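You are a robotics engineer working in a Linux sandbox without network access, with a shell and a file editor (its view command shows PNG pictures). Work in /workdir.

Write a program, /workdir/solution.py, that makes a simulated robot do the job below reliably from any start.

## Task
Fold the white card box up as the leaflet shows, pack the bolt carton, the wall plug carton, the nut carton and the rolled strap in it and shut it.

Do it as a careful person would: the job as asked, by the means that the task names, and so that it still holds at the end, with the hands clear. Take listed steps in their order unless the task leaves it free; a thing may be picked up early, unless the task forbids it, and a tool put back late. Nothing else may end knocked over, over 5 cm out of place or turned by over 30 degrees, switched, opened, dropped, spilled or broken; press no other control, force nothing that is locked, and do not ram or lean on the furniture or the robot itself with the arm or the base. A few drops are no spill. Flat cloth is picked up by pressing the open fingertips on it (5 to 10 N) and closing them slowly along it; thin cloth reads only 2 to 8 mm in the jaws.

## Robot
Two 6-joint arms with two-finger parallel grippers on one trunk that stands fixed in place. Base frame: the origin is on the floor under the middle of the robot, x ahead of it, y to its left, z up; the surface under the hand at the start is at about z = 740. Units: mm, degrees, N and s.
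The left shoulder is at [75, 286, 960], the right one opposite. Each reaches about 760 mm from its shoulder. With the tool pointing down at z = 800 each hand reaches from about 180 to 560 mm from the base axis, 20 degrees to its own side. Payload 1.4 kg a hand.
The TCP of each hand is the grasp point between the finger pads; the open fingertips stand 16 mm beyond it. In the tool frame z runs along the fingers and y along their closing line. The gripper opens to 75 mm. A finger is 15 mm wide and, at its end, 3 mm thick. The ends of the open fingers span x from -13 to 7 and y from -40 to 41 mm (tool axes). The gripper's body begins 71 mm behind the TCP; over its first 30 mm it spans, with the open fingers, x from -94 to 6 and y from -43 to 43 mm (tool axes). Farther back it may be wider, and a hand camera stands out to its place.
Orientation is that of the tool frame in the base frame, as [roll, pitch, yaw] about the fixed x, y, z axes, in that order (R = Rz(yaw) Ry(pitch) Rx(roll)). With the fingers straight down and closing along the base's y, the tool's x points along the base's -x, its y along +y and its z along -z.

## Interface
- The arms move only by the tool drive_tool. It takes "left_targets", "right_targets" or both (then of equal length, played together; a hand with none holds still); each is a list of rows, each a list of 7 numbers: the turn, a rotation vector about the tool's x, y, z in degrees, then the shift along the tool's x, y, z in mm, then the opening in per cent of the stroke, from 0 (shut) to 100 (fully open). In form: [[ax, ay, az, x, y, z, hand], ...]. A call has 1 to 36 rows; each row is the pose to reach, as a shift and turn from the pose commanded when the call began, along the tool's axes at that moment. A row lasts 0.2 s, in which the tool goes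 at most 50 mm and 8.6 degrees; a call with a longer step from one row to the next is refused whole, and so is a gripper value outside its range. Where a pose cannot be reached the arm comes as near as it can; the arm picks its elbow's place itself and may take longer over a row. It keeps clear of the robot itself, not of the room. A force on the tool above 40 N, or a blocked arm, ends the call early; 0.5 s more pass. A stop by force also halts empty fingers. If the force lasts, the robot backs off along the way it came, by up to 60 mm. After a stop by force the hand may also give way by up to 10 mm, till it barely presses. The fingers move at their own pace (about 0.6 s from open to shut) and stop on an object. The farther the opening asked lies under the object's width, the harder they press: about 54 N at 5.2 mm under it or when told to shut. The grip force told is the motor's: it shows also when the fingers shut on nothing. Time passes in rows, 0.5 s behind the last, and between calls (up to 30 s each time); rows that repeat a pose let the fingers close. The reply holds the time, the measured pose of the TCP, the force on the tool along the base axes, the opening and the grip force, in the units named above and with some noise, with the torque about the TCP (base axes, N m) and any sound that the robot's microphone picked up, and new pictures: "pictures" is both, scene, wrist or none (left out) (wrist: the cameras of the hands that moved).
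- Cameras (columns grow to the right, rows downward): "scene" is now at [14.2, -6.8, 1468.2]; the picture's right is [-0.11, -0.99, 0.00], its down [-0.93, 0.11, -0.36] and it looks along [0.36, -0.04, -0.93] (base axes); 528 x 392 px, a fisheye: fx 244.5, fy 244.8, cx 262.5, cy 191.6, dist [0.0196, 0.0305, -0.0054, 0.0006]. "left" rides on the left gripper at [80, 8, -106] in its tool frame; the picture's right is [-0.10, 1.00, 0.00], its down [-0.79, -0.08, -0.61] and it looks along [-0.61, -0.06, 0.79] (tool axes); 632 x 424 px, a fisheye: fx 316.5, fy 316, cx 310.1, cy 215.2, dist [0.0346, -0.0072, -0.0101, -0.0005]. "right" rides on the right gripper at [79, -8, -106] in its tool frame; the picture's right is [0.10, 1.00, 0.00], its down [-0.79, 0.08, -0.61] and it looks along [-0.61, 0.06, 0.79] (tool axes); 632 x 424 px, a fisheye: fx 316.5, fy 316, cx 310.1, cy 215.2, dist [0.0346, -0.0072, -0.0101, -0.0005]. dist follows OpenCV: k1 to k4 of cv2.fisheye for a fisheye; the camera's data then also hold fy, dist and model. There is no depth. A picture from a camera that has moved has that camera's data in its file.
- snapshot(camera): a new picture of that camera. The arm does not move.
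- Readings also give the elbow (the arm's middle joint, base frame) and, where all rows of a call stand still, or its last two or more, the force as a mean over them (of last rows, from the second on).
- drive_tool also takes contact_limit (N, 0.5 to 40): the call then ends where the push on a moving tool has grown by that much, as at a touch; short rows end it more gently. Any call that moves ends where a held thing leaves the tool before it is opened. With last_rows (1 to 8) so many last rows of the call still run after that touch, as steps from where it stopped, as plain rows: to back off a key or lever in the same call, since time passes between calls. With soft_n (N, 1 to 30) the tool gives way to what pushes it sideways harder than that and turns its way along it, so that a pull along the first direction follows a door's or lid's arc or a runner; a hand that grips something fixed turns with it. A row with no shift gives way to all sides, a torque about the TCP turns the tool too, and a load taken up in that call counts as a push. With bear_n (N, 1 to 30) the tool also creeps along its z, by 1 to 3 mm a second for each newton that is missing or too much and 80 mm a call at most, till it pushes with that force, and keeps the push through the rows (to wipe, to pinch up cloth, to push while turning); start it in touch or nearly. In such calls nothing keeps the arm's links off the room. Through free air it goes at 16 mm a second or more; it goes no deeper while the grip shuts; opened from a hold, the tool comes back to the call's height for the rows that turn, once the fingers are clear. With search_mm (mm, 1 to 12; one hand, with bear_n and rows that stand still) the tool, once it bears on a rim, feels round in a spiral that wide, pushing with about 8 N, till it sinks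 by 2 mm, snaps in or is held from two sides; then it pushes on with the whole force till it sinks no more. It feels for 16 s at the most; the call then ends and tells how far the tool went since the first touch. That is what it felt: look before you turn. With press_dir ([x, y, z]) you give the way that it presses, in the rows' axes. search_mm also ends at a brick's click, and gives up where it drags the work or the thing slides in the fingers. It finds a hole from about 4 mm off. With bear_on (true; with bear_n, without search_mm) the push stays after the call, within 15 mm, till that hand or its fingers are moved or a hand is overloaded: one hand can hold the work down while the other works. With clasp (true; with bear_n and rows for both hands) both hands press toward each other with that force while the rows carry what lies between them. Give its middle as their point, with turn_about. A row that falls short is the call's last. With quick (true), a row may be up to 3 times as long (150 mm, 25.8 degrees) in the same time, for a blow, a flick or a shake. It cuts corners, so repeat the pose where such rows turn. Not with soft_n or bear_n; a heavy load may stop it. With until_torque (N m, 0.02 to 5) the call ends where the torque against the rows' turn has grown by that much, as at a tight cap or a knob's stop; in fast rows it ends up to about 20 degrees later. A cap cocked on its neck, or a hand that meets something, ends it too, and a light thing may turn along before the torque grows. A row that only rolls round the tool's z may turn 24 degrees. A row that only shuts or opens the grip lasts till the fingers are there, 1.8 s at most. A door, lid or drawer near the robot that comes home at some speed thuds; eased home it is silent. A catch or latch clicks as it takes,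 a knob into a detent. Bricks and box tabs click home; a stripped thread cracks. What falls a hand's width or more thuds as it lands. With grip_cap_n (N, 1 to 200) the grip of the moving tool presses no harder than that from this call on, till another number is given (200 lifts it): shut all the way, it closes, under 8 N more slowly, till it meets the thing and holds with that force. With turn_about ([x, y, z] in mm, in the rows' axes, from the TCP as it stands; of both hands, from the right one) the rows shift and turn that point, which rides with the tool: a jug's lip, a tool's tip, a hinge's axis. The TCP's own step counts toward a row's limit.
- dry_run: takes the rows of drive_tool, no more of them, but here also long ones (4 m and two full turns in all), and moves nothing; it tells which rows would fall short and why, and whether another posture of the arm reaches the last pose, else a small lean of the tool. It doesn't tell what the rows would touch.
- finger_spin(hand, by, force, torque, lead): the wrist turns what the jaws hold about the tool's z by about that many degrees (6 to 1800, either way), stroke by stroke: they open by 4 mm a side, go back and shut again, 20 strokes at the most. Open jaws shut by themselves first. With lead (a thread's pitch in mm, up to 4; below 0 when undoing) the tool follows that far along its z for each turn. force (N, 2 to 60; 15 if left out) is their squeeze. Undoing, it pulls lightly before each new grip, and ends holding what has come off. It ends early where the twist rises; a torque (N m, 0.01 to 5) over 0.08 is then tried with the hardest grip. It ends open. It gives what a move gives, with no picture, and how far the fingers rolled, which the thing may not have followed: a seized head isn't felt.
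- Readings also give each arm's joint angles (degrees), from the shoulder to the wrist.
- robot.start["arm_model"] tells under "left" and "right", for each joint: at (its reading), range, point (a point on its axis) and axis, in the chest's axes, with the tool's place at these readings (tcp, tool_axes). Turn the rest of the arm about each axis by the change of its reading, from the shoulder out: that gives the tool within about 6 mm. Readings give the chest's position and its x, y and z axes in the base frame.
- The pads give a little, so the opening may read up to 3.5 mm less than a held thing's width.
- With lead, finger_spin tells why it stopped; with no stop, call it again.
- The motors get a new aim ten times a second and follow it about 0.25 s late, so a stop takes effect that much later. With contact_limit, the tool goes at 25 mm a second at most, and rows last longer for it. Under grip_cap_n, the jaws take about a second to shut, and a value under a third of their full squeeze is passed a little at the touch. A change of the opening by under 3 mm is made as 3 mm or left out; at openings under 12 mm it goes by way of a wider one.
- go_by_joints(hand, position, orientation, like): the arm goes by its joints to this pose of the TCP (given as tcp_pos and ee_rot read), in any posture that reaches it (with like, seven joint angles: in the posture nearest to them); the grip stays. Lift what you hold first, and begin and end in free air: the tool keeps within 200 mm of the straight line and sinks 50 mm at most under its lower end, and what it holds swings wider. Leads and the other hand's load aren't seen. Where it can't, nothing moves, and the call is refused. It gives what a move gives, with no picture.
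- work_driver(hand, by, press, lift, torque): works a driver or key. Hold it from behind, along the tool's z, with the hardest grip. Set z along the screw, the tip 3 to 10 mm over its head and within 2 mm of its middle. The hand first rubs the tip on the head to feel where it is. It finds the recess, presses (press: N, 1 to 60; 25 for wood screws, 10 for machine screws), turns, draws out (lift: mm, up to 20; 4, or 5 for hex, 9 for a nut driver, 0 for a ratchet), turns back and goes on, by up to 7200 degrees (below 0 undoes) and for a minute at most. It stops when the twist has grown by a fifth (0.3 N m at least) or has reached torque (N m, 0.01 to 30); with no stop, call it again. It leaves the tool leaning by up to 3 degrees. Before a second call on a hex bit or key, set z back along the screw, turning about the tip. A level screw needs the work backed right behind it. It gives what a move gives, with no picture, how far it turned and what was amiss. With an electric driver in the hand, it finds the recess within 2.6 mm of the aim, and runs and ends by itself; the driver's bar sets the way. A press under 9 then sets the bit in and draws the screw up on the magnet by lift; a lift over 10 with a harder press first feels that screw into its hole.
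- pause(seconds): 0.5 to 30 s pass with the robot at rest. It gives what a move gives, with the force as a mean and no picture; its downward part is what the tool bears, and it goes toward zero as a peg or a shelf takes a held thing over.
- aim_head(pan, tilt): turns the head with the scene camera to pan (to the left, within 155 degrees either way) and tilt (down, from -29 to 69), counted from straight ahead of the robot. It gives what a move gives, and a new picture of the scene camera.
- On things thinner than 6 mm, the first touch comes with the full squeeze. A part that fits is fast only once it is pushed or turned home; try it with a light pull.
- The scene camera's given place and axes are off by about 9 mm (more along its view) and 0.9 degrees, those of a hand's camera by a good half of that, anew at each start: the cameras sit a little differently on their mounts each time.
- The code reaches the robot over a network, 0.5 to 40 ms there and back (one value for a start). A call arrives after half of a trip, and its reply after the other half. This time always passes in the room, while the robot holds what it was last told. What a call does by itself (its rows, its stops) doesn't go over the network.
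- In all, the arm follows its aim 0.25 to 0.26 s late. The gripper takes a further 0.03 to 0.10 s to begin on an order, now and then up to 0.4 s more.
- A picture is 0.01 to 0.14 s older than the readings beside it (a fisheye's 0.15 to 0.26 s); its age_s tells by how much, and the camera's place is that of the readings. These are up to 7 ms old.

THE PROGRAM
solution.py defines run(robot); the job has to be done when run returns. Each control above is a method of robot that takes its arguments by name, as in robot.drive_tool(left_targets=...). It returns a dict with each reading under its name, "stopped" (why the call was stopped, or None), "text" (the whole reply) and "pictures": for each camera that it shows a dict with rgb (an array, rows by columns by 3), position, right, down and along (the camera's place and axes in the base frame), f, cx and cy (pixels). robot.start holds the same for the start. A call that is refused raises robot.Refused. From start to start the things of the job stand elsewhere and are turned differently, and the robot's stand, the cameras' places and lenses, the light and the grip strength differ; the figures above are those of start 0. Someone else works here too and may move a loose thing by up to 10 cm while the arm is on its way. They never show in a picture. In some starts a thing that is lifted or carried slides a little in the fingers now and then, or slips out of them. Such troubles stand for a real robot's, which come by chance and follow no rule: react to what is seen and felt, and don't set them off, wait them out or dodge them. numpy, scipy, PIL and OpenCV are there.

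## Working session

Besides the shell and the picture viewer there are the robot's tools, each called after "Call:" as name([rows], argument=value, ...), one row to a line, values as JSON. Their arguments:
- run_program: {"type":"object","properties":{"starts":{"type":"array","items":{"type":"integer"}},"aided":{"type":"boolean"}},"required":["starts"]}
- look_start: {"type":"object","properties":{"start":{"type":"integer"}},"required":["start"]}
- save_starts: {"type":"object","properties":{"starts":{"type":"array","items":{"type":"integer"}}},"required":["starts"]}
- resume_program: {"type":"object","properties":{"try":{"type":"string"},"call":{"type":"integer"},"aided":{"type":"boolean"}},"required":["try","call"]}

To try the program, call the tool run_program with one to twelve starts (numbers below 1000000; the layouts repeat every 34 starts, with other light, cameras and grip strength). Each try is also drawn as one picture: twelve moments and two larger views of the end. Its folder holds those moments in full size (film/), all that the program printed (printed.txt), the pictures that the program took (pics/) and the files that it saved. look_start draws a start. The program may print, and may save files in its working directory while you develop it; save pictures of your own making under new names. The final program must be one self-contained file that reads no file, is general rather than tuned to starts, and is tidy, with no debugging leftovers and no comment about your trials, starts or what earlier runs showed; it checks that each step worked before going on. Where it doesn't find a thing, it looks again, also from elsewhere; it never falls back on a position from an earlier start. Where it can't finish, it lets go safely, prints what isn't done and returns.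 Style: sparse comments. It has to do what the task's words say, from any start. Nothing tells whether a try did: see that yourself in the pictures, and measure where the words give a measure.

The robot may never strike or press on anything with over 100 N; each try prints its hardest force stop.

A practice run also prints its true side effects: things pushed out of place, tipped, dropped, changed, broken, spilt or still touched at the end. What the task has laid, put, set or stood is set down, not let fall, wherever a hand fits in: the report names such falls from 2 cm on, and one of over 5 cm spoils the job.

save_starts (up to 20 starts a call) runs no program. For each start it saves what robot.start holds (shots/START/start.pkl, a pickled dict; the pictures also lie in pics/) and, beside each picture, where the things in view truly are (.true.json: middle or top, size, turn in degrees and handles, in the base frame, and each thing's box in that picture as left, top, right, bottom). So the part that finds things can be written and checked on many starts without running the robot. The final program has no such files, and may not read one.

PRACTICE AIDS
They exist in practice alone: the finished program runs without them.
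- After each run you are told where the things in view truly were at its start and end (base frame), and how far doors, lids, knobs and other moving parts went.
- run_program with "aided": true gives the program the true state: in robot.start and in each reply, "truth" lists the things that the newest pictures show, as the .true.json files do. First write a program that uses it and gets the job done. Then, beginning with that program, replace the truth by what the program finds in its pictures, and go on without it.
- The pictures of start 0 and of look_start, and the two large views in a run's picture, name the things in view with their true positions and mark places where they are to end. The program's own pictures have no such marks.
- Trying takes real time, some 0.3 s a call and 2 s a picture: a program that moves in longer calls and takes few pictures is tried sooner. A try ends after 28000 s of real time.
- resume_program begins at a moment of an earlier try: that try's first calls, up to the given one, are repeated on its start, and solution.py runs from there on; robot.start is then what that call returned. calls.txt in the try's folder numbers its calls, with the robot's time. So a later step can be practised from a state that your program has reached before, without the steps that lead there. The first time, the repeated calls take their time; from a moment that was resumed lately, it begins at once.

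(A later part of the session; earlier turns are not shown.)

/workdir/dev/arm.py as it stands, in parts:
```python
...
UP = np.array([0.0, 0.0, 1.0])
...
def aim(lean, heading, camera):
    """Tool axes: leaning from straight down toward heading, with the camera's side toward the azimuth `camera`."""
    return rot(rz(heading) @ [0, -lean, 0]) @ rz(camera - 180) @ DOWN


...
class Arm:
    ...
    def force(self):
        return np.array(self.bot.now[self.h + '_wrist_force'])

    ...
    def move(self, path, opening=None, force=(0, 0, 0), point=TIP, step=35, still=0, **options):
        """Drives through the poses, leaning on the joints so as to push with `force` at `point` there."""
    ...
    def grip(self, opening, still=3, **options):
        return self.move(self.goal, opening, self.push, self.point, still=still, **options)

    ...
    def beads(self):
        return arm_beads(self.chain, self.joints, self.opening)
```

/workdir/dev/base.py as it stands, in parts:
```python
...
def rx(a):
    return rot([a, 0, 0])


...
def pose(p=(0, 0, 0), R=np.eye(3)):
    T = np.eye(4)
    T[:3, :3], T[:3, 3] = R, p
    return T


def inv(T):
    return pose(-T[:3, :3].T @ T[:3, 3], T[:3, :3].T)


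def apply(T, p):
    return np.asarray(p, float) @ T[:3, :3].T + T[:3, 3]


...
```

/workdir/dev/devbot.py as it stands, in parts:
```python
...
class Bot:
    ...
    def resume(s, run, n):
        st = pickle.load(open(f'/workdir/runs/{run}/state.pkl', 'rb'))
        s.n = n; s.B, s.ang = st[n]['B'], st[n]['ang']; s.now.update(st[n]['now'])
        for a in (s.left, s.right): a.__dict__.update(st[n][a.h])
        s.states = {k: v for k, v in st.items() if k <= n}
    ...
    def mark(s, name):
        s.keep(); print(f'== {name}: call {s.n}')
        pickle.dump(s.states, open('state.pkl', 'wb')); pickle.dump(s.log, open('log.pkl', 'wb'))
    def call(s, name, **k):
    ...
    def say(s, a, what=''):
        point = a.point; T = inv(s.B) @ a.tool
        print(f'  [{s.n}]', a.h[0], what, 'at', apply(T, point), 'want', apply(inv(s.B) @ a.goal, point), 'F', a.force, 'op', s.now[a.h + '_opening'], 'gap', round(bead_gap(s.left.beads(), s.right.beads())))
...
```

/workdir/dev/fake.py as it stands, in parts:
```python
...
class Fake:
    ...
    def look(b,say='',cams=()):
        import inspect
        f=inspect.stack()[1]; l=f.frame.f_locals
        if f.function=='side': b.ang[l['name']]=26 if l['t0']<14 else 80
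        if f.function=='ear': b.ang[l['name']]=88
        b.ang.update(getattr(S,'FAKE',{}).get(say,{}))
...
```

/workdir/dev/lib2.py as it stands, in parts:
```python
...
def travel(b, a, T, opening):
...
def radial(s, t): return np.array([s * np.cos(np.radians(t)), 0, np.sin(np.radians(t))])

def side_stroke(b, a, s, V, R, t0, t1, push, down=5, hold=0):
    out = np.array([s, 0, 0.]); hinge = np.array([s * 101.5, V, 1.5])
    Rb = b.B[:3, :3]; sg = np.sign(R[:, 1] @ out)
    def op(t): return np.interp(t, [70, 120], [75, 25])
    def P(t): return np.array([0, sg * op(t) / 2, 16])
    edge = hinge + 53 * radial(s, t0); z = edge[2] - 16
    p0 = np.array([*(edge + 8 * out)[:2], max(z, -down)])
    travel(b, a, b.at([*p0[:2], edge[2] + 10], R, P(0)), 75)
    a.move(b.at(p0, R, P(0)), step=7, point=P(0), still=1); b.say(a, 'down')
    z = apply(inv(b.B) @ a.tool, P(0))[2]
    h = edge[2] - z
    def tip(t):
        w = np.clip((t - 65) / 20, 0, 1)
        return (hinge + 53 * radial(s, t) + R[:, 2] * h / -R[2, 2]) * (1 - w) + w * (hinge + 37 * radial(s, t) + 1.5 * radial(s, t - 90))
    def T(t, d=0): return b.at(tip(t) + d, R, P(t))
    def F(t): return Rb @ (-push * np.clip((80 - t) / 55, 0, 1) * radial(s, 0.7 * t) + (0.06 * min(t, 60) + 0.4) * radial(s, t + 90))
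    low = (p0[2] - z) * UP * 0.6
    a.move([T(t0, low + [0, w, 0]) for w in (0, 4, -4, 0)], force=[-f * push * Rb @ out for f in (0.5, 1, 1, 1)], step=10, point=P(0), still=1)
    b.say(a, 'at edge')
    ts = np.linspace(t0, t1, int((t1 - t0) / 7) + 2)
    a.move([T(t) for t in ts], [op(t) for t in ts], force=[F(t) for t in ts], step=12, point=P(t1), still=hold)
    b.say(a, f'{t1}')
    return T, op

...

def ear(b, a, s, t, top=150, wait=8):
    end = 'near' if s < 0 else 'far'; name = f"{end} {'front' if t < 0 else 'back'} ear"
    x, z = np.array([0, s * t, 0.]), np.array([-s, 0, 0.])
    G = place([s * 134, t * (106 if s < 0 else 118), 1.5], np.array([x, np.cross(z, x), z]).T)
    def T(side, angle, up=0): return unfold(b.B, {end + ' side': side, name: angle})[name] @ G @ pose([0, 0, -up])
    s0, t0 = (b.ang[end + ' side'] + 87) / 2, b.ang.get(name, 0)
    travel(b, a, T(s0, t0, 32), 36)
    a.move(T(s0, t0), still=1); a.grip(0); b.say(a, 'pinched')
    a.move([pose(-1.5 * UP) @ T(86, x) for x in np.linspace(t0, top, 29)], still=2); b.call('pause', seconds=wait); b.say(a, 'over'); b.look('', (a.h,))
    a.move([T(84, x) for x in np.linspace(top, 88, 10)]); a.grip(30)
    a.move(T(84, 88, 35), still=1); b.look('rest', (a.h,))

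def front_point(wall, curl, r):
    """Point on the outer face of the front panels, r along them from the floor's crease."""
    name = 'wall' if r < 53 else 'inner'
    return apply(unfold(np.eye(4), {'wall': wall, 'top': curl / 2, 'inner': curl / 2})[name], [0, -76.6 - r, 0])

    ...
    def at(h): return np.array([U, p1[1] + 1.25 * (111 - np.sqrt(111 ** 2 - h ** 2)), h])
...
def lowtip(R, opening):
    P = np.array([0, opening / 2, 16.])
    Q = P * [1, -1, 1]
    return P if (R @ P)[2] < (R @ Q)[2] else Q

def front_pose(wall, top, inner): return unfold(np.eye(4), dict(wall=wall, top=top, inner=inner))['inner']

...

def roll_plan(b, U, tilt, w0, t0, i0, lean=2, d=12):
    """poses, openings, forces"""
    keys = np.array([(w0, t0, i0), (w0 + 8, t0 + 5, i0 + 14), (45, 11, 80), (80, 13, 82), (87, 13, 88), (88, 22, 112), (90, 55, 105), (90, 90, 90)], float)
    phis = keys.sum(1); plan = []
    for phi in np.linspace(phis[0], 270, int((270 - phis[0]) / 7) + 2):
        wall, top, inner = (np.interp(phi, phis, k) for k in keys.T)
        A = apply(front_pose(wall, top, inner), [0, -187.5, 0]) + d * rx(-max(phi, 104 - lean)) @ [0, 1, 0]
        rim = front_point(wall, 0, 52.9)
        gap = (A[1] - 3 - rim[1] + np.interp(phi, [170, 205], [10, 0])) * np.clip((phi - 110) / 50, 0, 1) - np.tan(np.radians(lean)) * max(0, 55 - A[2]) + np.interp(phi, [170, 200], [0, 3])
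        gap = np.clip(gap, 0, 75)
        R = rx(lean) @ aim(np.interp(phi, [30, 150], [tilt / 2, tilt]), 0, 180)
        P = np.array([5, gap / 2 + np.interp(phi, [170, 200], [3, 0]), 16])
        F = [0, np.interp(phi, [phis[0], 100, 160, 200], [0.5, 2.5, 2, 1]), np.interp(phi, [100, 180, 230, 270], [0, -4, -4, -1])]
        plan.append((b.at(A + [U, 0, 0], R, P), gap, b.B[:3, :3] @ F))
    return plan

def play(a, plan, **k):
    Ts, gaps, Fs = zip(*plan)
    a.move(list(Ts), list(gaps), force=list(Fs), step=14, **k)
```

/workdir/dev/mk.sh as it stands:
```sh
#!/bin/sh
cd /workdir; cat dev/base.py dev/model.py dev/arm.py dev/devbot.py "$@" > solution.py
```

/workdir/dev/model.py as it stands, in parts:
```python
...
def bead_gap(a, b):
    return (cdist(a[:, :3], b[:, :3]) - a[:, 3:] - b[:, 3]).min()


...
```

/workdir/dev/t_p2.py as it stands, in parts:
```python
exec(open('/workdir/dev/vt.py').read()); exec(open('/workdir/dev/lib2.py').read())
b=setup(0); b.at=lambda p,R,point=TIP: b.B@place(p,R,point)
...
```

Call:
resume_program(try="028_start0", call=120, aided=true)

```text
start 0: the program ran to its end; ended at 305 s after 37 calls; force stops 0; side effects: fittings box is still touched; picture: runs/031_start0/film.png
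truly, at the start (base frame, mm): white card box middle [452.0, 74.0, 741.0], turned -4.0 degrees; bolt carton middle [624.0, -226.0, 763.0], turned -79.0 degrees; white card box inside top [453.0, 76.0, 743.0], turned -4.0 degrees; wall plug carton middle [557.0, -260.0, 763.0], turned -79.0 degrees; nut carton middle [476.0, -225.0, 763.0], turned -79.0 degrees; rolled strap middle [431.0, -311.0, 763.0], turned -79.0 degrees; white card box left side middle [325.0, 84.0, 741.0], turned to 0.0 degrees (shut 90.0, open 0.0); white card box left front ear middle [318.0, -19.0, 741.0], turned to -0.0 degrees (shut 90.0, open 0.0); white card box left back ear middle [332.0, 186.0, 741.0], turned to 0.0 degrees (shut 90.0, open 0.0); wax tin middle [420.0, -415.0, 761.0], turned -90.0 degrees; white card box inner wall middle [441.0, -88.0, 741.0], turned to -0.0 degrees (shut 90.0, open 0.0); fittings board middle [522.0, -247.0, 746.0], turned -79.0 degrees; white card box wall top middle [443.0, -58.0, 741.0], turned to -0.0 degrees (shut 90.0, open 0.0); white card box front wall middle [445.0, -29.0, 741.0], turned to -0.0 degrees (shut 90.0, open 0.0); wax pad middle [380.0, -488.0, 750.0], turned -90.0 degrees; white card box back wall middle [460.0, 178.0, 741.0], turned to -0.0 degrees (shut 90.0, open 0.0)
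truly, at the end (base frame, mm): white card box middle [399.0, 247.0, 741.0], turned -1.0 degrees; bolt carton middle [624.0, -226.0, 763.0], turned -79.0 degrees; white card box inside top [399.0, 249.0, 743.0], turned -1.0 degrees; wall plug carton middle [557.0, -260.0, 763.0], turned -79.0 degrees; nut carton middle [476.0, -225.0, 763.0], turned -79.0 degrees; rolled strap middle [431.0, -311.0, 763.0], turned -79.0 degrees; white card box left front ear middle [318.0, 174.0, 775.0], turned to 88.0 degrees (shut 90.0, open 0.0); white card box back wall middle [401.0, 350.0, 741.0], turned to 0.1 degrees (shut 90.0, open 0.0); white card box left back ear middle [320.0, 322.0, 775.0], turned to 88.6 degrees (shut 90.0, open 0.0); white card box left side middle [291.0, 249.0, 767.0], turned to 74.2 degrees (shut 90.0, open 0.0); white card box inner wall middle [397.0, 114.0, 781.0], turned to 77.4 degrees (shut 90.0, open 0.0); white card box front wall middle [398.0, 144.0, 748.0], turned to 13.0 degrees (shut 90.0, open 0.0); white card box right back ear middle [482.0, 320.0, 776.0], turned to 86.9 degrees (shut 90.0, open 0.0); white card box wall top middle [397.0, 115.0, 754.0], turned to 2.5 degrees (shut 90.0, open 0.0); white card box right side middle [509.0, 245.0, 767.0], turned to 72.6 degrees (shut 90.0, open 0.0); white card box right front ear middle [480.0, 172.0, 776.0], turned to 88.6 degrees (shut 90.0, open 0.0)
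truly, parts that move: white card box left side turns from 90 (shut) to 0 (open) degrees: 0 at the start, 0 to 74.2 on the way, 74.2 at the end; white card box left front ear turns from 90 (shut) to 0 (open) degrees: -0 at the start, -0 to 88 on the way, 88 at the end; white card box left back ear turns from 90 (shut) to 0 (open) degrees: 0 at the start, 0 to 88.6 on the way, 88.6 at the end; white card box inner wall turns from 90 (shut) to 0 (open) degrees: -0 at the start, -0 to 146.1 on the way, 77.4 at the end; white card box wall top turns from 90 (shut) to 0 (open) degrees: -0 at the start, -0 to 13.2 on the way, 2.5 at the end; white card box front wall turns from 90 (shut) to 0 (open) degrees: -0 at the start, -0 to 41.6 on the way, 13 at the end; white card box back wall turns from 90 (shut) to 0 (open) degrees: -0 at the start, -0 to 0.1 on the way, 0.1 at the end; white card box right back ear turns from 90 (shut) to 0 (open) degrees: 86.9 at the start, 86.9 to 86.9 on the way, 86.9 at the end
  [123] look under 400 247 741 -1 0 inner=6 top=7 wall=39
  [124] r pinched at [ -21.1 -144.5   62.3] want [ -20. -141.   68.] F [-2.7 -2.9  2.2] op 2.0 gap 165
  [125] look  400 247 741 -1 0 inner=8 wall=36
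  [127] r bent at [ -19.9 -129.1   40.5] want [ -20.  -129.8   38.8] F [-0.9 -1.9  3.1] op 2.0 gap 75
  [128] look bent 400 247 741 -1 0 inner=84 top=12 wall=5
  [132] look creased 400 247 741 -1 0 inner=46 top=3 wall=16
== creased: call 132
0 tip [-141.1   67.6] [-142.8   66.3] F [-4.6  0.4] op 0.0 0 41.4 gap 108.0
  [136] look  400 247 741 -1 0 inner=58 top=5 wall=23
4 tip [-115.8   75.6] [-114.8   75.2] F [-4.   0.2] op 0.0 1 41.8 gap 80.0
  [138] look  400 247 741 -1 0 inner=70 top=8 wall=33
8 tip [-95.1  74.6] [-89.   76.5] F [-6.7  2.1] op 20.4 20 0.1 gap 67.0
  [140] look  400 247 741 -1 0 inner=84 top=11 wall=42
12 tip [-59.1  68.2] [-57.6  72.1] F [-4.7  3.4] op 46.8 46 0.8 gap 52.0
  [142] look  399 247 741 -1 0 inner=93 wall=23
16 tip [-43.1  51.1] [-40.1  55.8] F [0.  2.5] op 43.8 43 0.6 gap 44.0
  [144] look  399 247 741 -1 0 inner=124
20 tip [-50.   32.4] [-46.2  38.9] F [3.  2.9] op 32.4 33 0.5 gap 52.0
  [146] look  399 247 741 -1 0 inner=146 wall=16
24 tip [-57.5  21.4] [-56.1  25.6] F [ 4.5 -0.7] op 20.6 21 0.1 gap 56.0
  [148] look  399 247 741 -1 0 wall=13 inner=80 top=2
28 tip [-68.5  16.5] [-68.5  18.6] F [ 4.9 -0.3] op 7.6 8 0.2 gap 59.0
  [150] look  399 247 741 -1 0 inner=77
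== curled: call 150
4.8
  [153] look  399 247 741 -1 0 
  [157] look  399 247 741 -1 0 
== rolled: call 157
```

```bash
cd /workdir; python3 - <<'E'
s=open('dev/lib2.py').read()
a=s.index('def roll_plan'); b=s.index('def play')
new='''def roll_plan(b, U, tilt, w0, t0, i0, end_lean=2):
    """poses, openings, forces"""
    #      wall, top, inner, r, margin, push, down
    keys = np.array([(w0, t0, i0, 16, 9, 0, 0), (w0 + 15, t0 + 1, i0 + 5, 15, 9, 2, -1), (70, 6, i0 + 12, 14, 8, 3, 2), (86, 6, i0 + 13, 16, 2, 3, 3),
                     (88, 8, i0 + 20, 38, 0, 3, 3), (88, 13, 88, 39, 0, 3, 4), (89, 22, 112, 39, 0, 2, 4), (90, 55, 105, 39, 0, 2, 3), (90, 90, 90, 39, 0, 1, 1)], float)
    plan = []
    for k0, k1 in zip(keys, keys[1:]):
        n = int(max(np.abs(k1 - k0)[:3].max(), (k1 - k0)[:3].sum(), (k1 - k0)[3] * 1.3) / 7) + 1
        for t in np.arange(bool(plan), n + 1) / n:
            wall, top, inner, r, margin, push, down = k0 + t * (k1 - k0)
            A = apply(front_pose(wall, top, inner), [0, -136.3 - r, 0]); B = front_point(wall, 0, 44)
            lean = np.clip(np.degrees(np.arctan2(*(A - B)[:0:-1])), end_lean, 52)
            y, out = rx(lean) @ [0, 1, 0], rx(-wall) @ -UP
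            corner = np.interp(wall + top + inner + lean, [170, 190], [3, 0])
            rim = front_point(wall, 0, 53)
            gap = (margin + (B - A) @ out) / -(y @ out) - corner if lean > end_lean + 0.1 else (A - rim) @ y
            gap = np.clip(gap, 0, 75) * np.clip((wall - 55) / 25, 0, 1)
            R = rx(lean) @ aim(tilt * np.clip((52 - lean) / 35, 0, 1), 0, 180)
            P = np.array([5 * np.clip((52 - lean) / 10, 0, 1), gap / 2 + corner, 16])
            plan.append((b.at(A + [U, 0, 0], R, P), gap, b.B[:3, :3] @ [0, push, -down]))
    return plan

'''
s=s[:a]+new+s[b:]
open('dev/lib2.py','w').write(s)
E
cat > dev/exp15.py <<'E'
def run(robot):
    b = Bot(robot); L, Rt = b.left, b.right
    b.resume('031_start0', 132)
    plan = roll_plan(b, -15, 42, b.ang['wall'], b.ang['top'], b.ang['inner'])
    T0 = plan[0][0]
    travel(b, Rt, T0 @ pose([0, 0, -35]), 0)
    for i in range(0, len(plan), 4):
        play(Rt, plan[i:i + 4], still=1)
        T = inv(b.B) @ Rt.tool; g = b.now['right_opening']; G = inv(b.B) @ Rt.goal
        print(i, 'tip', apply(T, [0, g / 2, 16])[1:], apply(G, [0, Rt.opening / 2, 16])[1:], apply(G, [0, -Rt.opening / 2, 16])[1:], 'F', Rt.force[1:], 'op', g, round(Rt.opening), b.now['right_grasp_force'], 'gap', bead_gap(L.beads(), Rt.beads()).round())
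        b.look('', ('right',))
    b.mark('curled')
    Rt.grip(4); print(b.now['right_opening']); b.look('', ('right', 'left'))
    Rt.grip(30); Rt.move(Rt.goal @ pose([0, 0, -70]), still=1); b.look('', ('right', 'left'))
    b.mark('rolled')
E
dev/mk.sh dev/lib2.py dev/exp15.py; python3 dev/fake.py 1
```

```text
0 tip [-122.3   60.1] [-135.3   41.6] [-135.3   41.6] F [ 1.2 -0.4] op 30.0 0 0.0 gap 155.0
4 tip [-103.1   72.9] [-115.5   58.1] [-115.5   58.1] F [ 1.2 -0.4] op 30.0 0 0.0 gap 136.0
8 tip [-82.3  69.6] [-88.1  68.4] [-97.5  56.4] F [ 1.2 -0.4] op 30.0 15 0.0 gap 111.0
12 tip [-63.  63.] [-62.1  71.6] [-82.5  45.5] F [ 1.2 -0.4] op 30.0 33 0.0 gap 88.0
16 tip [-47.9  72.3] [-43.   75.5] [-80.5  46.6] F [ 1.2 -0.4] op 30.0 47 0.0 gap 62.0
20 tip [-43.3  50.8] [-39.3  59.7] [-80.5  48.7] F [ 1.2 -0.4] op 30.0 43 0.0 gap 57.0
24 tip [-44.5  32.3] [-43.3  42.3] [-78.7  41.1] F [ 1.2 -0.4] op 30.0 35 0.0 gap 46.0
28 tip [-46.1  27.8] [-51.4  30.1] [-77.6  29.2] F [ 1.2 -0.4] op 30.0 26 0.0 gap 52.0
32 tip [-49.6  23. ] [-60.1  22.9] [-77.   22.3] F [ 1.2 -0.4] op 30.0 17 0.0 gap 55.0
36 tip [-54.2  20.5] [-68.5  18.8] [-76.8  18.6] F [ 1.2 -0.4] op 30.0 8 0.0 gap 58.0
== curled: call 143
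30.0
== rolled: call 146
```

Call:
resume_program(try="031_start0", call=132, aided=true)

```text
start 0: the program ran to its end; ended at 311 s after 28 calls; force stops 0; side effects: fittings box is still touched; fittings box inner is still touched; picture: runs/032_start0/film.png
truly, at the start (base frame, mm): white card box middle [452.0, 74.0, 741.0], turned -4.0 degrees; bolt carton middle [624.0, -226.0, 763.0], turned -79.0 degrees; white card box inside top [453.0, 76.0, 743.0], turned -4.0 degrees; wall plug carton middle [557.0, -260.0, 763.0], turned -79.0 degrees; nut carton middle [476.0, -225.0, 763.0], turned -79.0 degrees; rolled strap middle [431.0, -311.0, 763.0], turned -79.0 degrees; white card box left side middle [325.0, 84.0, 741.0], turned to 0.0 degrees (shut 90.0, open 0.0); white card box left front ear middle [318.0, -19.0, 741.0], turned to -0.0 degrees (shut 90.0, open 0.0); white card box left back ear middle [332.0, 186.0, 741.0], turned to 0.0 degrees (shut 90.0, open 0.0); wax tin middle [420.0, -415.0, 761.0], turned -90.0 degrees; white card box inner wall middle [441.0, -88.0, 741.0], turned to -0.0 degrees (shut 90.0, open 0.0); fittings board middle [522.0, -247.0, 746.0], turned -79.0 degrees; white card box wall top middle [443.0, -58.0, 741.0], turned to -0.0 degrees (shut 90.0, open 0.0); white card box front wall middle [445.0, -29.0, 741.0], turned to -0.0 degrees (shut 90.0, open 0.0); wax pad middle [380.0, -488.0, 750.0], turned -90.0 degrees; white card box back wall middle [460.0, 178.0, 741.0], turned to -0.0 degrees (shut 90.0, open 0.0)
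truly, at the end (base frame, mm): white card box middle [400.0, 247.0, 741.0], turned -1.0 degrees; bolt carton middle [624.0, -226.0, 763.0], turned -79.0 degrees; white card box inside top [400.0, 249.0, 743.0], turned -1.0 degrees; wall plug carton middle [557.0, -260.0, 763.0], turned -79.0 degrees; nut carton middle [476.0, -225.0, 763.0], turned -79.0 degrees; rolled strap middle [431.0, -311.0, 763.0], turned -79.0 degrees; white card box left front ear middle [318.0, 175.0, 775.0], turned to 90.6 degrees (shut 90.0, open 0.0); white card box inner wall middle [398.0, 177.0, 805.0], turned to 85.2 degrees (shut 90.0, open 0.0); white card box wall top middle [398.0, 152.0, 795.0], turned to 8.0 degrees (shut 90.0, open 0.0); white card box back wall middle [401.0, 350.0, 741.0], turned to 0.1 degrees (shut 90.0, open 0.0); white card box left back ear middle [320.0, 322.0, 775.0], turned to 88.6 degrees (shut 90.0, open 0.0); white card box front wall middle [398.0, 162.0, 767.0], turned to 71.0 degrees (shut 90.0, open 0.0); white card box left side middle [291.0, 249.0, 767.0], turned to 74.3 degrees (shut 90.0, open 0.0); white card box right back ear middle [482.0, 320.0, 775.0], turned to 86.9 degrees (shut 90.0, open 0.0); white card box right side middle [509.0, 245.0, 767.0], turned to 72.8 degrees (shut 90.0, open 0.0); white card box right front ear middle [480.0, 173.0, 776.0], turned to 90.8 degrees (shut 90.0, open 0.0)
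truly, parts that move: white card box left side turns from 90 (shut) to 0 (open) degrees: 0 at the start, 0 to 85 on the way, 74.3 at the end; white card box left front ear turns from 90 (shut) to 0 (open) degrees: -0 at the start, -0 to 130.5 on the way, 90.6 at the end; white card box left back ear turns from 90 (shut) to 0 (open) degrees: 0 at the start, 0 to 88.6 on the way, 88.6 at the end; white card box inner wall turns from 90 (shut) to 0 (open) degrees: -0 at the start, -0 to 94.1 on the way, 85.2 at the end; white card box wall top turns from 90 (shut) to 0 (open) degrees: -0 at the start, -0 to 13.2 on the way, 8 at the end; white card box front wall turns from 90 (shut) to 0 (open) degrees: -0 at the start, -0 to 92.8 on the way, 71 at the end; white card box back wall turns from 90 (shut) to 0 (open) degrees: -0 at the start, -0 to 0.1 on the way, 0.1 at the end; white card box right back ear turns from 90 (shut) to 0 (open) degrees: 86.9 at the start, 86.9 to 86.9 on the way, 86.9 at the end
0 tip [-134.9   43.1] [-135.3   41.6] [-135.3   41.6] F [-0.4 -2.7] op 0.0 0 39.2 gap 157.0
  [135] look  400 247 741 -1 0 inner=49 wall=28
4 tip [-113.8   61.1] [-115.5   58.1] [-115.5   58.1] F [-3.9  0.6] op 0.0 0 39.1 gap 138.0
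  [137] look  400 247 741 -1 0 inner=71 top=8 wall=36
8 tip [-87.3  69.5] [-88.1  68.4] [-97.5  56.4] F [-6.5  4.5] op 15.6 15 0.2 gap 110.0
  [139] look  400 247 741 -1 0 inner=91 top=13 wall=49
12 tip [-55.8  86.2] [-62.1  71.6] [-82.5  45.5] F [-5.5  9.9] op 32.8 33 0.1 gap 75.0
  [141] look  399 247 741 -1 0 inner=94 wall=71 nfe=120 ns=79 ffe=123 fs=78
16 tip [-28.8  92.5] [-43.   75.5] [-80.5  46.6] F [-1.1  6.5] op 47.0 47 0.1 gap 46.0
  [143] look  399 247 741 -1 0 inner=89 top=11 wall=84 nfe=122 ffe=127 fs=80
20 tip [-15.6  76.7] [-39.3  59.7] [-80.5  48.7] F [-2.5 12.3] op 43.8 43 0.1 gap 36.0
  [145] look  399 247 741 -1 0 inner=86 wall=93 nfe=130 ns=84 fs=85 ffe=136
24 tip [-16.1  65.7] [-43.3  42.3] [-78.7  41.1] F [ 2.2 15.8] op 37.2 35 0.0 gap 28.0
  [147] look  399 247 741 -1 0 wall=90 nfe=124 ns=82 ffe=130 fs=82
28 tip [-24.7  60.7] [-51.4  30.1] [-77.6  29.2] F [ 2.9 16.4] op 24.8 26 0.0 gap 35.0
  [149] look  399 247 741 -1 0 wall=93 nfe=129 ns=84 ffe=134 fs=85
32 tip [-30.8  57.6] [-60.1  22.9] [-77.   22.3] F [-0.6 15.9] op 16.2 17 0.0 gap 42.0
  [151] look  400 247 741 -1 0 
36 tip [-36.8  54.4] [-68.5  18.8] [-76.8  18.6] F [ 1.2 19.3] op 7.2 8 0.1 gap 48.0
  [153] look  400 247 741 -1 0 
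== curled: call 153
3.2
  [156] look  400 247 741 -1 0 
  [160] look  400 247 741 -1 0 nfe=91 top=8 wall=71 ns=74 fs=73 ffe=91
== rolled: call 160
```

```bash
cd /workdir; python3 - <<'E'
s=open('dev/lib2.py').read()
a=s.index('def roll_plan'); b=s.index('def play')
new='''def roll_plan(b, U, tilt, w0, t0, i0, end_lean=2):
    """poses, openings, forces"""
    plan = []
    def add(A, lean, gap, corner, push, down):
        R = rx(lean) @ aim(tilt * np.clip((52 - lean) / 35, 0, 1) * (gap > 0), 0, 180)
        P = np.array([5 * np.clip((52 - lean) / 10, 0, 1) * (gap > 0), gap / 2 + corner, 16])
        plan.append((b.at(A + [U, 0, 0], R, P), gap, b.B[:3, :3] @ [0, push, -down]))
    for wall in np.linspace(w0, 88, 11):
        lean = np.interp(wall, [30, 70], [46, 52]); f = np.interp(wall, [w0, 45], [1, 3.5])
        A = front_point(wall, 0, 52.9) + 9 * rx(-max(wall, 104 - lean)) @ [0, 1, 0]
        add(A, lean, 0, 3, f * np.sin(np.radians(wall)) + 1, -f * np.cos(np.radians(wall)))
    add(front_point(87, 0, 52) , 52, 8, 3, 3, 0)
    #      wall, top, inner, r, push, down
    keys = np.array([(87, t0, i0, 0, 3, 0), (88, t0 + 3, i0 + 12, 20, 3, 1), (88, 8, i0 + 22, 38, 3, 2), (88, 13, 88, 39, 3, 3), (89, 22, 112, 39, 2, 4), (90, 55, 105, 39, 2, 3), (90, 90, 90, 39, 1, 1)], float)
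    for j, (k0, k1) in enumerate(zip(keys, keys[1:])):
        n = int(max(np.abs(k1 - k0)[:3].max(), (k1 - k0)[:3].sum(), (k1 - k0)[3] * 1.3) / 7) + 1
        for t in np.arange(j > 0, n + 1) / n:
            wall, top, inner, r, push, down = k0 + t * (k1 - k0)
            A = apply(front_pose(wall, top, inner), [0, -136.3 - r, 0]); B = front_point(wall, 0, 42)
            lean = np.clip(np.degrees(np.arctan2(*(A - B)[:0:-1])), end_lean, 52); y = rx(lean) @ [0, 1, 0]
            corner = np.interp(wall + top + inner + lean, [170, 190], [3, 0])
            gap = (A - (B if lean > end_lean + 0.1 else front_point(wall, 0, 52.9))) @ y - corner
            add(A, lean, gap, corner, push, down)
    return plan

'''
s=s[:a]+new+s[b:]
open('dev/lib2.py','w').write(s)
E
dev/mk.sh dev/lib2.py dev/exp15.py; python3 dev/fake.py 1
```

```text
   TIGHT right -4.879657379781463 120 [ 3.1 30.  10. ]
0 tip [-97.8  47.8] [-116.5   22.9] [-116.5   22.9] F [ 1.2 -0.4] op 30.0 0 0.0 gap 129.0
4 tip [-79.6  59.9] [-97.4  38.8] [-97.4  38.8] F [ 1.2 -0.4] op 30.0 0 0.0 gap 112.0
8 tip [-74.5  64.5] [-82.7  51. ] [-87.6  44.7] F [ 1.2 -0.4] op 30.0 8 0.0 gap 106.0
12 tip [-63.7  69. ] [-66.4  70.4] [-84.6  47.2] F [ 1.2 -0.4] op 30.0 29 0.0 gap 88.0
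16 tip [-51.9  69.8] [-47.3  74.2] [-80.2  44.1] F [ 1.2 -0.4] op 30.0 45 0.0 gap 69.0
20 tip [-43.4  56.4] [-39.7  63.4] [-80.7  46.1] F [ 1.2 -0.4] op 30.0 45 0.0 gap 60.0
24 tip [-42.7  39.6] [-41.3  46.4] [-79.1  45.1] F [ 1.2 -0.4] op 30.0 38 0.0 gap 44.0
28 tip [-46.4  26.8] [-49.2  32.8] [-77.9  31.8] F [ 1.2 -0.4] op 30.0 29 0.0 gap 51.0
32 tip [-48.5  23.9] [-58.2  24.2] [-77.   23.5] F [ 1.2 -0.4] op 30.0 19 0.0 gap 55.0
36 tip [-53.  21.] [-66.3  19.7] [-76.9  19.3] F [ 1.2 -0.4] op 30.0 11 0.0 gap 57.0
40 tip [-54.2  20.5] [-68.5  18.8] [-76.8  18.6] F [ 1.2 -0.4] op 30.0 8 0.0 gap 58.0
== curled: call 144
30.0
== rolled: call 147
```

```bash
cd /workdir; sed -i 's/travel(b, Rt, T0 @ pose(\[0, 0, -35\]), 0)/travel(b, Rt, pose(b.B[:3, :3] @ [0, -40, 12]) @ T0, 0); Rt.move(pose(b.B[:3, :3] @ [0, -12, 0]) @ T0)/' dev/exp15.py; dev/mk.sh dev/lib2.py dev/exp15.py; python3 dev/fake.py 1 | head -3
```

```text
0 tip [-97.8  47.8] [-116.5   22.9] [-116.5   22.9] F [ 1.2 -0.4] op 30.0 0 0.0 gap 129.0
4 tip [-79.6  59.9] [-97.4  38.8] [-97.4  38.8] F [ 1.2 -0.4] op 30.0 0 0.0 gap 112.0
8 tip [-74.5  64.5] [-82.7  51. ] [-87.6  44.7] F [ 1.2 -0.4] op 30.0 8 0.0 gap 106.0
```

Call:
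resume_program(try="031_start0", call=132, aided=true)

```text
start 0: the program ran to its end; ended at 313 s after 31 calls; force stops 0; side effects: fittings box is still touched; fittings box inner is still touched; picture: runs/033_start0/film.png
truly, at the start (base frame, mm): white card box middle [452.0, 74.0, 741.0], turned -4.0 degrees; bolt carton middle [624.0, -226.0, 763.0], turned -79.0 degrees; white card box inside top [453.0, 76.0, 743.0], turned -4.0 degrees; wall plug carton middle [557.0, -260.0, 763.0], turned -79.0 degrees; nut carton middle [476.0, -225.0, 763.0], turned -79.0 degrees; rolled strap middle [431.0, -311.0, 763.0], turned -79.0 degrees; white card box left side middle [325.0, 84.0, 741.0], turned to 0.0 degrees (shut 90.0, open 0.0); white card box left front ear middle [318.0, -19.0, 741.0], turned to -0.0 degrees (shut 90.0, open 0.0); white card box left back ear middle [332.0, 186.0, 741.0], turned to 0.0 degrees (shut 90.0, open 0.0); wax tin middle [420.0, -415.0, 761.0], turned -90.0 degrees; white card box inner wall middle [441.0, -88.0, 741.0], turned to -0.0 degrees (shut 90.0, open 0.0); fittings board middle [522.0, -247.0, 746.0], turned -79.0 degrees; white card box wall top middle [443.0, -58.0, 741.0], turned to -0.0 degrees (shut 90.0, open 0.0); white card box front wall middle [445.0, -29.0, 741.0], turned to -0.0 degrees (shut 90.0, open 0.0); wax pad middle [380.0, -488.0, 750.0], turned -90.0 degrees; white card box back wall middle [460.0, 178.0, 741.0], turned to -0.0 degrees (shut 90.0, open 0.0)
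truly, at the end (base frame, mm): white card box middle [400.0, 247.0, 741.0], turned -1.0 degrees; bolt carton middle [624.0, -226.0, 763.0], turned -79.0 degrees; white card box inside top [400.0, 249.0, 743.0], turned -1.0 degrees; wall plug carton middle [557.0, -260.0, 763.0], turned -79.0 degrees; nut carton middle [476.0, -225.0, 763.0], turned -79.0 degrees; rolled strap middle [431.0, -311.0, 763.0], turned -79.0 degrees; white card box left front ear middle [318.0, 176.0, 775.0], turned to 91.2 degrees (shut 90.0, open 0.0); white card box inner wall middle [399.0, 193.0, 811.0], turned to 62.3 degrees (shut 90.0, open 0.0); white card box wall top middle [398.0, 169.0, 798.0], turned to 6.9 degrees (shut 90.0, open 0.0); white card box back wall middle [401.0, 350.0, 741.0], turned to 0.1 degrees (shut 90.0, open 0.0); white card box left back ear middle [321.0, 322.0, 775.0], turned to 88.6 degrees (shut 90.0, open 0.0); white card box front wall middle [398.0, 170.0, 768.0], turned to 88.0 degrees (shut 90.0, open 0.0); white card box left side middle [291.0, 249.0, 767.0], turned to 74.5 degrees (shut 90.0, open 0.0); white card box right back ear middle [482.0, 321.0, 775.0], turned to 86.9 degrees (shut 90.0, open 0.0); white card box right side middle [509.0, 245.0, 767.0], turned to 73.8 degrees (shut 90.0, open 0.0); white card box right front ear middle [479.0, 174.0, 775.0], turned to 92.3 degrees (shut 90.0, open 0.0)
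truly, parts that move: white card box left side turns from 90 (shut) to 0 (open) degrees: 0 at the start, 0 to 78.3 on the way, 74.5 at the end; white card box left front ear turns from 90 (shut) to 0 (open) degrees: -0 at the start, -0 to 113.3 on the way, 91.2 at the end; white card box left back ear turns from 90 (shut) to 0 (open) degrees: 0 at the start, 0 to 88.6 on the way, 88.6 at the end; white card box inner wall turns from 90 (shut) to 0 (open) degrees: -0 at the start, -0 to 75.4 on the way, 62.3 at the end; white card box wall top turns from 90 (shut) to 0 (open) degrees: -0 at the start, -0 to 13.2 on the way, 6.9 at the end; white card box front wall turns from 90 (shut) to 0 (open) degrees: -0 at the start, -0 to 95.6 on the way, 88 at the end; white card box back wall turns from 90 (shut) to 0 (open) degrees: -0 at the start, -0 to 0.1 on the way, 0.1 at the end; white card box right back ear turns from 90 (shut) to 0 (open) degrees: 86.9 at the start, 86.9 to 86.9 on the way, 86.9 at the end
0 tip [-119.2   21.9] [-116.5   22.9] [-116.5   22.9] F [-4.  -0.7] op 0.0 0 41.2 gap 139.0
  [136] look  400 247 741 -1 0 wall=38
4 tip [-97.5  38.9] [-97.4  38.8] [-97.4  38.8] F [-4.8  1.3] op 0.0 0 41.4 gap 120.0
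  [138] look  400 247 741 -1 0 wall=68
8 tip [-83.   48.9] [-82.7  51. ] [-87.6  44.7] F [ 0.1 -2.3] op 8.0 8 0.0 gap 107.0
  [140] look  399 247 741 -1 0 wall=86 nfe=91 ffe=91
12 tip [-64.3  71.6] [-66.4  70.4] [-84.6  47.2] F [-4.3  0.9] op 29.0 29 0.1 gap 87.0
  [142] look  399 247 741 -1 0 wall=90
16 tip [-45.2  75.6] [-47.3  74.2] [-80.2  44.1] F [0.7 1.1] op 44.8 45 0.1 gap 67.0
  [144] look  399 247 741 -1 0 top=6 inner=57 wall=93 nfe=99 ffe=99
20 tip [-36.5  67.8] [-39.6  63.4] [-80.7  46.1] F [-12.3  13.5] op 44.2 45 0.0 gap 59.0
  [146] look  399 247 741 -1 0 inner=63 top=12 wall=95 nfe=110 ffe=109 fs=75
24 tip [-36.3  64.1] [-41.3  46.4] [-79.1  45.1] F [-7.9 23.9] op 37.4 38 0.1 gap 36.0
  [148] look  400 247 741 -1 0 inner=66 nfe=112 ffe=112
28 tip [-40.9  54.5] [-49.2  32.8] [-77.9  31.8] F [-3.2 28.8] op 29.6 29 4.7 gap 45.0
  [150] look  400 247 741 -1 0 inner=68 ns=76 fs=76
32 tip [-39.7  61.8] [-58.2  24.2] [-77.   23.5] F [-2.3 20.9] op 18.8 19 0.0 gap 43.0
  [152] look  400 247 741 -1 0 
36 tip [-44.   60.1] [-66.3  19.7] [-76.9  19.3] F [-3.1 18.1] op 10.4 11 0.1 gap 47.0
  [154] look  400 247 741 -1 0 inner=71
40 tip [-45.2  59.6] [-68.5  18.8] [-76.8  18.6] F [-3.  16.6] op 8.0 8 0.0 gap 47.0
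  [156] look  400 247 741 -1 0 
== curled: call 156
2.8
  [159] look  400 247 741 -1 0 inner=74 ns=78 fs=78
  [163] look  400 247 741 -1 0 nfe=91 inner=62 top=7 wall=88 ns=74 fs=74 ffe=92
== rolled: call 163
```

```bash
cd /workdir; python3 - <<'E'
s=open('dev/lib2.py').read()
s=s.replace("for wall in np.linspace(w0, 88, 11):","for wall in np.linspace(w0, 86, 11):").replace("add(front_point(87, 0, 52) , 52, 8, 3, 3, 0)","add(front_point(85, 0, 52) , 52, 8, 3, 2, 0)")
s=s.replace("(87, t0, i0, 0, 3, 0), (88, t0 + 3, i0 + 12, 20, 3, 1), (88, 8, i0 + 22, 38, 3, 2), (88, 13, 88, 39, 3, 3), (89, 22, 112, 39, 2, 4)","(84, t0, i0, 0, 2, 0), (82, t0 + 3, i0 + 12, 20, 2, 1), (82, 8, i0 + 22, 38, 2, 2), (82, 13, 88, 39, 2, 3), (86, 22, 112, 39, 2, 4)")
a=s.index('def side_stroke'); b=s.index('def ear(')
new='''def side_stroke(b, a, s, V, R, t0, t1, push, down=5):
    out = np.array([s, 0, 0.]); hinge = np.array([s * 101.5, V, 1.5])
    Rb = b.B[:3, :3]; sg = np.sign(R[:, 1] @ out)
    def op(t): return np.interp(t, [70, 120], [75, 25])
    def P(t): return np.array([0, sg * op(t) / 2, 16])
    edge = hinge + 53 * radial(s, t0); z = edge[2] - 16
    p0 = np.array([*(edge + 7 * out)[:2], max(z, -down)])
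    travel(b, a, b.at([*p0[:2], edge[2] + 10], R, P(0)), 75)
    a.move(b.at(p0, R, P(0)), step=9, point=P(0), still=1); b.say(a, 'down')
    z = apply(inv(b.B) @ a.tool, P(0))[2]
    h = edge[2] - z
    def tip(t):
        w = np.clip((t - 65) / 20, 0, 1)
        return (hinge + 53 * radial(s, t) + R[:, 2] * h / -R[2, 2]) * (1 - w) + w * (hinge + 37 * radial(s, t) + 1.5 * radial(s, t - 90))
    def T(t, d=0): return b.at(tip(t) + d, R, P(t))
    def F(t): return Rb @ (-push * np.clip((80 - t) / 55, 0, 1) * radial(s, 0.5 * t) + (0.06 * min(t, 60) + 0.4) * radial(s, t + 90))
    a.move([T(t0, (p0[2] - z) * UP)] * 2, force=[-f * push * Rb @ out for f in (0.5, 1)], step=10, point=P(0), still=2)
    b.say(a, 'at edge')
    ts = np.linspace(t0 + 7, t1, int((t1 - t0) / 7) + 1)
    a.move([T(t) for t in ts], [op(t) for t in ts], force=[F(t) for t in ts], step=8, point=P(t1), still=2)
    b.say(a, f'{t1}')
    return T, op

def side(b, a, s):
    name = 'near side' if s < 0 else 'far side'; R = aim(10, 0 if s < 0 else 180, 90)
    for attempt in range(4):
        t0 = b.ang.get(name, 0)
        if t0 > 70: return
        if t0 < 14:
            T, op = side_stroke(b, a, s, 5 + 5 * s, R, t0, 50, 8); b.look('', ('left',))
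            a.move([T(t, np.array([s * (50 - t) / 3, 0, 0])) for t in (40, 28)], point=a.point, still=1); b.look('rest', ('left',))
        else:
            T, op = side_stroke(b, a, s, 5 + 5 * s, R, t0, 158, 4); b.look('', ('left',)); b.call('pause', seconds=5); b.say(a); b.look('', ('left',))
            ts = (120, 100, 80, 68)
            a.move([T(t) for t in ts], [op(t) for t in ts], still=1); b.look('rest', ('left',))
            a.move(pose(45 * UP) @ a.goal)

'''
s=s[:a]+new+s[b:]
open('dev/lib2.py','w').write(s)
E
cat > dev/exp16.py <<'E'
def run(robot):
    b = Bot(robot); L, Rt = b.left, b.right
    b.resume('025_start0', 18)
    side(b, L, -1)
    travel(b, L, b.at([130, 40, 110], aim(0, 0, 90)), 75)
    b.mark('near')
    side(b, L, 1)
    travel(b, L, b.at([100, 90, 110], aim(0, 0, 120)), 36); b.mark('sides')
E
dev/mk.sh dev/lib2.py dev/exp16.py; python3 dev/fake.py
```

```text
== near: call 31
== sides: call 44
```

Call:
resume_program(try="025_start0", call=18, aided=true)

```text
start 0: the program ran to its end; ended at 91 s after 47 calls; force stops 0; side effects: fittings box is still touched; picture: runs/034_start0/film.png
truly, at the start (base frame, mm): white card box middle [452.0, 74.0, 741.0], turned -4.0 degrees; bolt carton middle [624.0, -226.0, 763.0], turned -79.0 degrees; white card box inside top [453.0, 76.0, 743.0], turned -4.0 degrees; wall plug carton middle [557.0, -260.0, 763.0], turned -79.0 degrees; nut carton middle [476.0, -225.0, 763.0], turned -79.0 degrees; rolled strap middle [431.0, -311.0, 763.0], turned -79.0 degrees; white card box left side middle [325.0, 84.0, 741.0], turned to 0.0 degrees (shut 90.0, open 0.0); white card box left front ear middle [318.0, -19.0, 741.0], turned to -0.0 degrees (shut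 90.0, open 0.0); white card box left back ear middle [332.0, 186.0, 741.0], turned to 0.0 degrees (shut 90.0, open 0.0); wax tin middle [420.0, -415.0, 761.0], turned -90.0 degrees; white card box inner wall middle [441.0, -88.0, 741.0], turned to -0.0 degrees (shut 90.0, open 0.0); fittings board middle [522.0, -247.0, 746.0], turned -79.0 degrees; white card box wall top middle [443.0, -58.0, 741.0], turned to -0.0 degrees (shut 90.0, open 0.0); white card box front wall middle [445.0, -29.0, 741.0], turned to -0.0 degrees (shut 90.0, open 0.0); wax pad middle [380.0, -488.0, 750.0], turned -90.0 degrees; white card box back wall middle [460.0, 178.0, 741.0], turned to -0.0 degrees (shut 90.0, open 0.0)
truly, at the end (base frame, mm): white card box middle [399.0, 246.0, 741.0], turned -1.0 degrees; bolt carton middle [624.0, -226.0, 763.0], turned -79.0 degrees; white card box inside top [399.0, 248.0, 743.0], turned -1.0 degrees; wall plug carton middle [557.0, -260.0, 763.0], turned -79.0 degrees; rolled strap middle [431.0, -311.0, 763.0], turned -79.0 degrees; white card box front wall middle [398.0, 143.0, 742.0], turned to 0.1 degrees (shut 90.0, open 0.0); white card box wall top middle [398.0, 113.0, 742.0], turned to -0.1 degrees (shut 90.0, open 0.0); white card box inner wall middle [397.0, 84.0, 742.0], turned to -0.1 degrees (shut 90.0, open 0.0); white card box left front ear middle [281.0, 149.0, 768.0], turned to -30.3 degrees (shut 90.0, open 0.0); white card box left side middle [297.0, 248.0, 768.0], turned to 89.7 degrees (shut 90.0, open 0.0); white card box right back ear middle [528.0, 347.0, 743.0], turned to 0.3 degrees (shut 90.0, open 0.0); white card box right front ear middle [526.0, 142.0, 743.0], turned to 0.3 degrees (shut 90.0, open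 0.0); white card box right side middle [527.0, 245.0, 743.0], turned to 3.1 degrees (shut 90.0, open 0.0); white card box back wall middle [400.0, 350.0, 741.0], turned to 0.0 degrees (shut 90.0, open 0.0); white card box right lid wing middle [519.0, 450.0, 742.0], turned to 0.1 degrees (shut 90.0, open 0.0); white card box left back ear middle [284.0, 346.0, 768.0], turned to -30.2 degrees (shut 90.0, open 0.0)
truly, parts that move: white card box left side turns from 90 (shut) to 0 (open) degrees: 0 at the start, 0 to 155 on the way, 89.7 at the end; white card box left front ear turns from 90 (shut) to 0 (open) degrees: -0 at the start, -59.2 to 0.2 on the way, -30.3 at the end; white card box left back ear turns from 90 (shut) to 0 (open) degrees: 0 at the start, -59.1 to 0.3 on the way, -30.2 at the end; white card box inner wall turns from 90 (shut) to 0 (open) degrees: -0 at the start, -0.1 to -0 on the way, -0.1 at the end; white card box wall top turns from 90 (shut) to 0 (open) degrees: -0 at the start, -0.1 to -0 on the way, -0.1 at the end; white card box front wall turns from 90 (shut) to 0 (open) degrees: -0 at the start, -0 to 0.2 on the way, 0.1 at the end; white card box back wall turns from 90 (shut) to 0 (open) degrees: -0 at the start, -0 to 0.1 on the way, 0 at the end; white card box right side turns from 90 (shut) to 0 (open) degrees: 0 at the start, 0 to 3.1 on the way, 3.1 at the end
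  [20] l down at [-164.6    1.1   -6.8] want [-161.5   -0.    -5. ] F [0.  1.2 2. ] op 75.0 gap 33
  [21] l at edge at [-159.     1.8   -4.4] want [-152.9   -0.    -5. ] F [-7.2  0.8 -0.1] op 75.0 gap 33
  [22] l 50 at [-138.1    2.7   35.7] want [-134.    -0.    33.2] F [-5.  -0.6 -1.5] op 75.0 gap 51
  [23] look  400 244 741 -2 0 ns=52
  [25] look rest 400 244 741 -2 0 ns=23
  [27] l down at [-160.3    1.2    5.2] want [-157.2   -0.     6.4] F [ 0.  -0.2  0.8] op 75.0 gap 40
  [28] l at edge at [-151.8    0.6    6.4] want [-147.2   -0.     6.4] F [-4.1  0.7  1.5] op 75.0 gap 39
  [29] l 158 at [-71.3   2.6  19.6] want [-67.8  -0.   16.8] F [-5.3 -3.  23.5] op 24.6 gap 31
  [30] look  401 244 741 -2 0 ns=149 nfe=-34 nbe=-34
  [31] l  at [-70.4   2.3  17.2] want [-68.8  -0.   16.8] F [-2.4 -1.4  8.8] op 24.6 gap 29
  [32] look  401 244 741 -2 0 ns=155 nfe=-59 nbe=-59
  [34] look rest 401 244 741 -2 0 ns=90 nbe=-30 nfe=-30
== near: call 36
  [38] l down at [159.    9.3  -2.8] want [161.5  10.   -5. ] F [-0.8 -0.6  7.5] op 74.6 gap 48
  [39] l at edge at [161.    8.1  -2.5] want [153.7  10.   -5. ] F [2.3 0.2 4.9] op 75.0 gap 46
  [40] l 50 at [112.3  11.2  34.7] want [134.7  10.   37.4] F [ 3.5 -1.1 -1.1] op 74.8 gap 53
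  [41] look  400 245 741 -1 0 
  [43] look rest 400 245 741 -1 0 
  [45] l down at [157.3   8.9  -3. ] want [161.5  10.   -5. ] F [-3.3 -2.3  8.6] op 74.6 gap 50
  [46] l at edge at [159.7   8.3  -2.1] want [153.7  10.   -5. ] F [ 5.9 -0.7  4.8] op 75.0 gap 48
  [47] l 50 at [111.9  11.6  35.2] want [134.8  10.   37.6] F [ 4.7 -1.3 -0.6] op 74.8 gap 55
  [48] look  400 246 741 -1 0 
  [50] look rest 400 246 741 -1 0 
  [52] l down at [158.7  10.3  -3.2] want [161.5  10.   -5. ] F [ 0.5 -2.5 11.2] op 74.4 gap 52
  [53] l at edge at [160.2   9.4  -2.6] want [153.7  10.   -5. ] F [ 7.3 -1.   7.3] op 75.0 gap 49
  [54] l 50 at [112.9  11.3  34. ] want [134.7  10.   37.3] F [ 3.5  0.5 -0.8] op 74.8 gap 54
  [55] look  399 246 741 -1 0 
  [57] look rest 399 246 741 -1 0 
  [59] l down at [158.2   9.7  -2.6] want [161.5  10.   -5. ] F [ 0.5 -2.3  9.2] op 74.6 gap 51
  [60] l at edge at [154.7   8.3  -2.2] want [153.7  10.   -5. ] F [-0.4 -0.2  3.4] op 75.0 gap 45
  [61] l 50 at [114.4  11.   34.9] want [134.8  10.   37.6] F [ 4.2 -0.2 -0.3] op 74.8 gap 54
  [62] look  399 246 741 -1 0 fs=3
  [64] look rest 399 246 741 -1 0 
== sides: call 65
```

```bash
cd /workdir; cat > dev/exp17.py <<'E'
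def test(b, a, lean, push, down, slow, V=10, out=6):
    R = aim(lean, 180, 90); P = lowtip(R, 75); Rb = b.B[:3, :3]; inward = np.array([-1., 0, 0])
    p0 = np.array([154.5 + out, V, -down])
    a.move([pose(3 * UP) @ a.goal, b.at([*p0[:2], 13], R, P)], 75, point=P, still=1)
    a.move(b.at(p0, R, P), step=9, point=P, still=1); d = apply(inv(b.B) @ a.tool, P)
    p1 = p0 + out * inward
    zs = np.r_[-down, -down, np.arange(-down, 0.1, slow)]
    a.move([b.at([*p1[:2], z], R, P) for z in zs], force=[min(1, 0.5 + 0.5 * i) * push * Rb @ inward for i in range(len(zs))], step=10, point=P)
    e = apply(inv(b.B) @ a.tool, P); F = a.force
    a.move(b.at([*p1[:2], 8], R, P), force=push * Rb @ inward, step=2, point=P, still=2)
    e2 = apply(inv(b.B) @ a.tool, P)
    th = {t['name'][15:]: t.get('now') for t in b.call('snapshot', camera='left').get('truth', [])}
    print(f'{b.n} lean {lean} push {push} down {down} slow {slow}:', d[::2], e[::2], F[::2], 'up', e2[::2], th.get('right side'))
    a.move(b.at([165, V, 13], R, P), point=P)

def run(robot):
    b = Bot(robot); L, Rt = b.left, b.right
    b.resume('034_start0', 36)
    travel(b, L, b.at([160, 10, 20], aim(8, 180, 90), lowtip(aim(8, 180, 90), 75)), 75)
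    for lean in (4, 10, 16):
        for push, down, slow in ((6, 4, 0.6), (9, 4, 0.6), (12, 4, 0.6), (9, 4, 1.3), (9, 3, 0.6), (12, 5, 1.2)):
            test(b, L, lean, push, down, slow)
        b.look('', ('left',))
    b.mark('end')
E
dev/mk.sh dev/lib2.py dev/exp17.py; python3 dev/fake.py | grep -v lean
```

```text
Traceback (most recent call last):
  File "/workdir/dev/fake.py", line 42, in <module>
    S.run(F)
    ~~~~~^^^
  File "/workdir/solution.py", line 596, in run
    test(b, L, lean, push, down, slow)
    ~~~~^^^^^^^^^^^^^^^^^^^^^^^^^^^^^^
  File "/workdir/solution.py", line 578, in test
    a.move([pose(3 * UP) @ a.goal, b.at([*p0[:2], 13], R, P)], 75, point=P, still=1)
    ~~~~~~^^^^^^^^^^^^^^^^^^^^^^^^^^^^^^^^^^^^^^^^^^^^^^^^^^^^^^^^^^^^^^^^^^^^^^^^^^
  File "/workdir/solution.py", line 337, in move
    rows = self.rows(path, openings, forces, point, step)
  File "/workdir/solution.py", line 316, in rows
    raise Failed(f'the {self.h} arm cannot reach {T[:3, 3].round()} {q}')
solution.Failed: the left arm cannot reach [530. 249. 779.] [ 10.6  74.2  33.9  85.3  87.7 -81.9]
```

```bash
cd /workdir; sed -i 's/for lean in (4, 10, 16)/for lean in (1, 5, 10)/' dev/exp17.py; dev/mk.sh dev/lib2.py dev/exp17.py; python3 dev/fake.py | grep -v lean
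```

```text
== end: call 145
```

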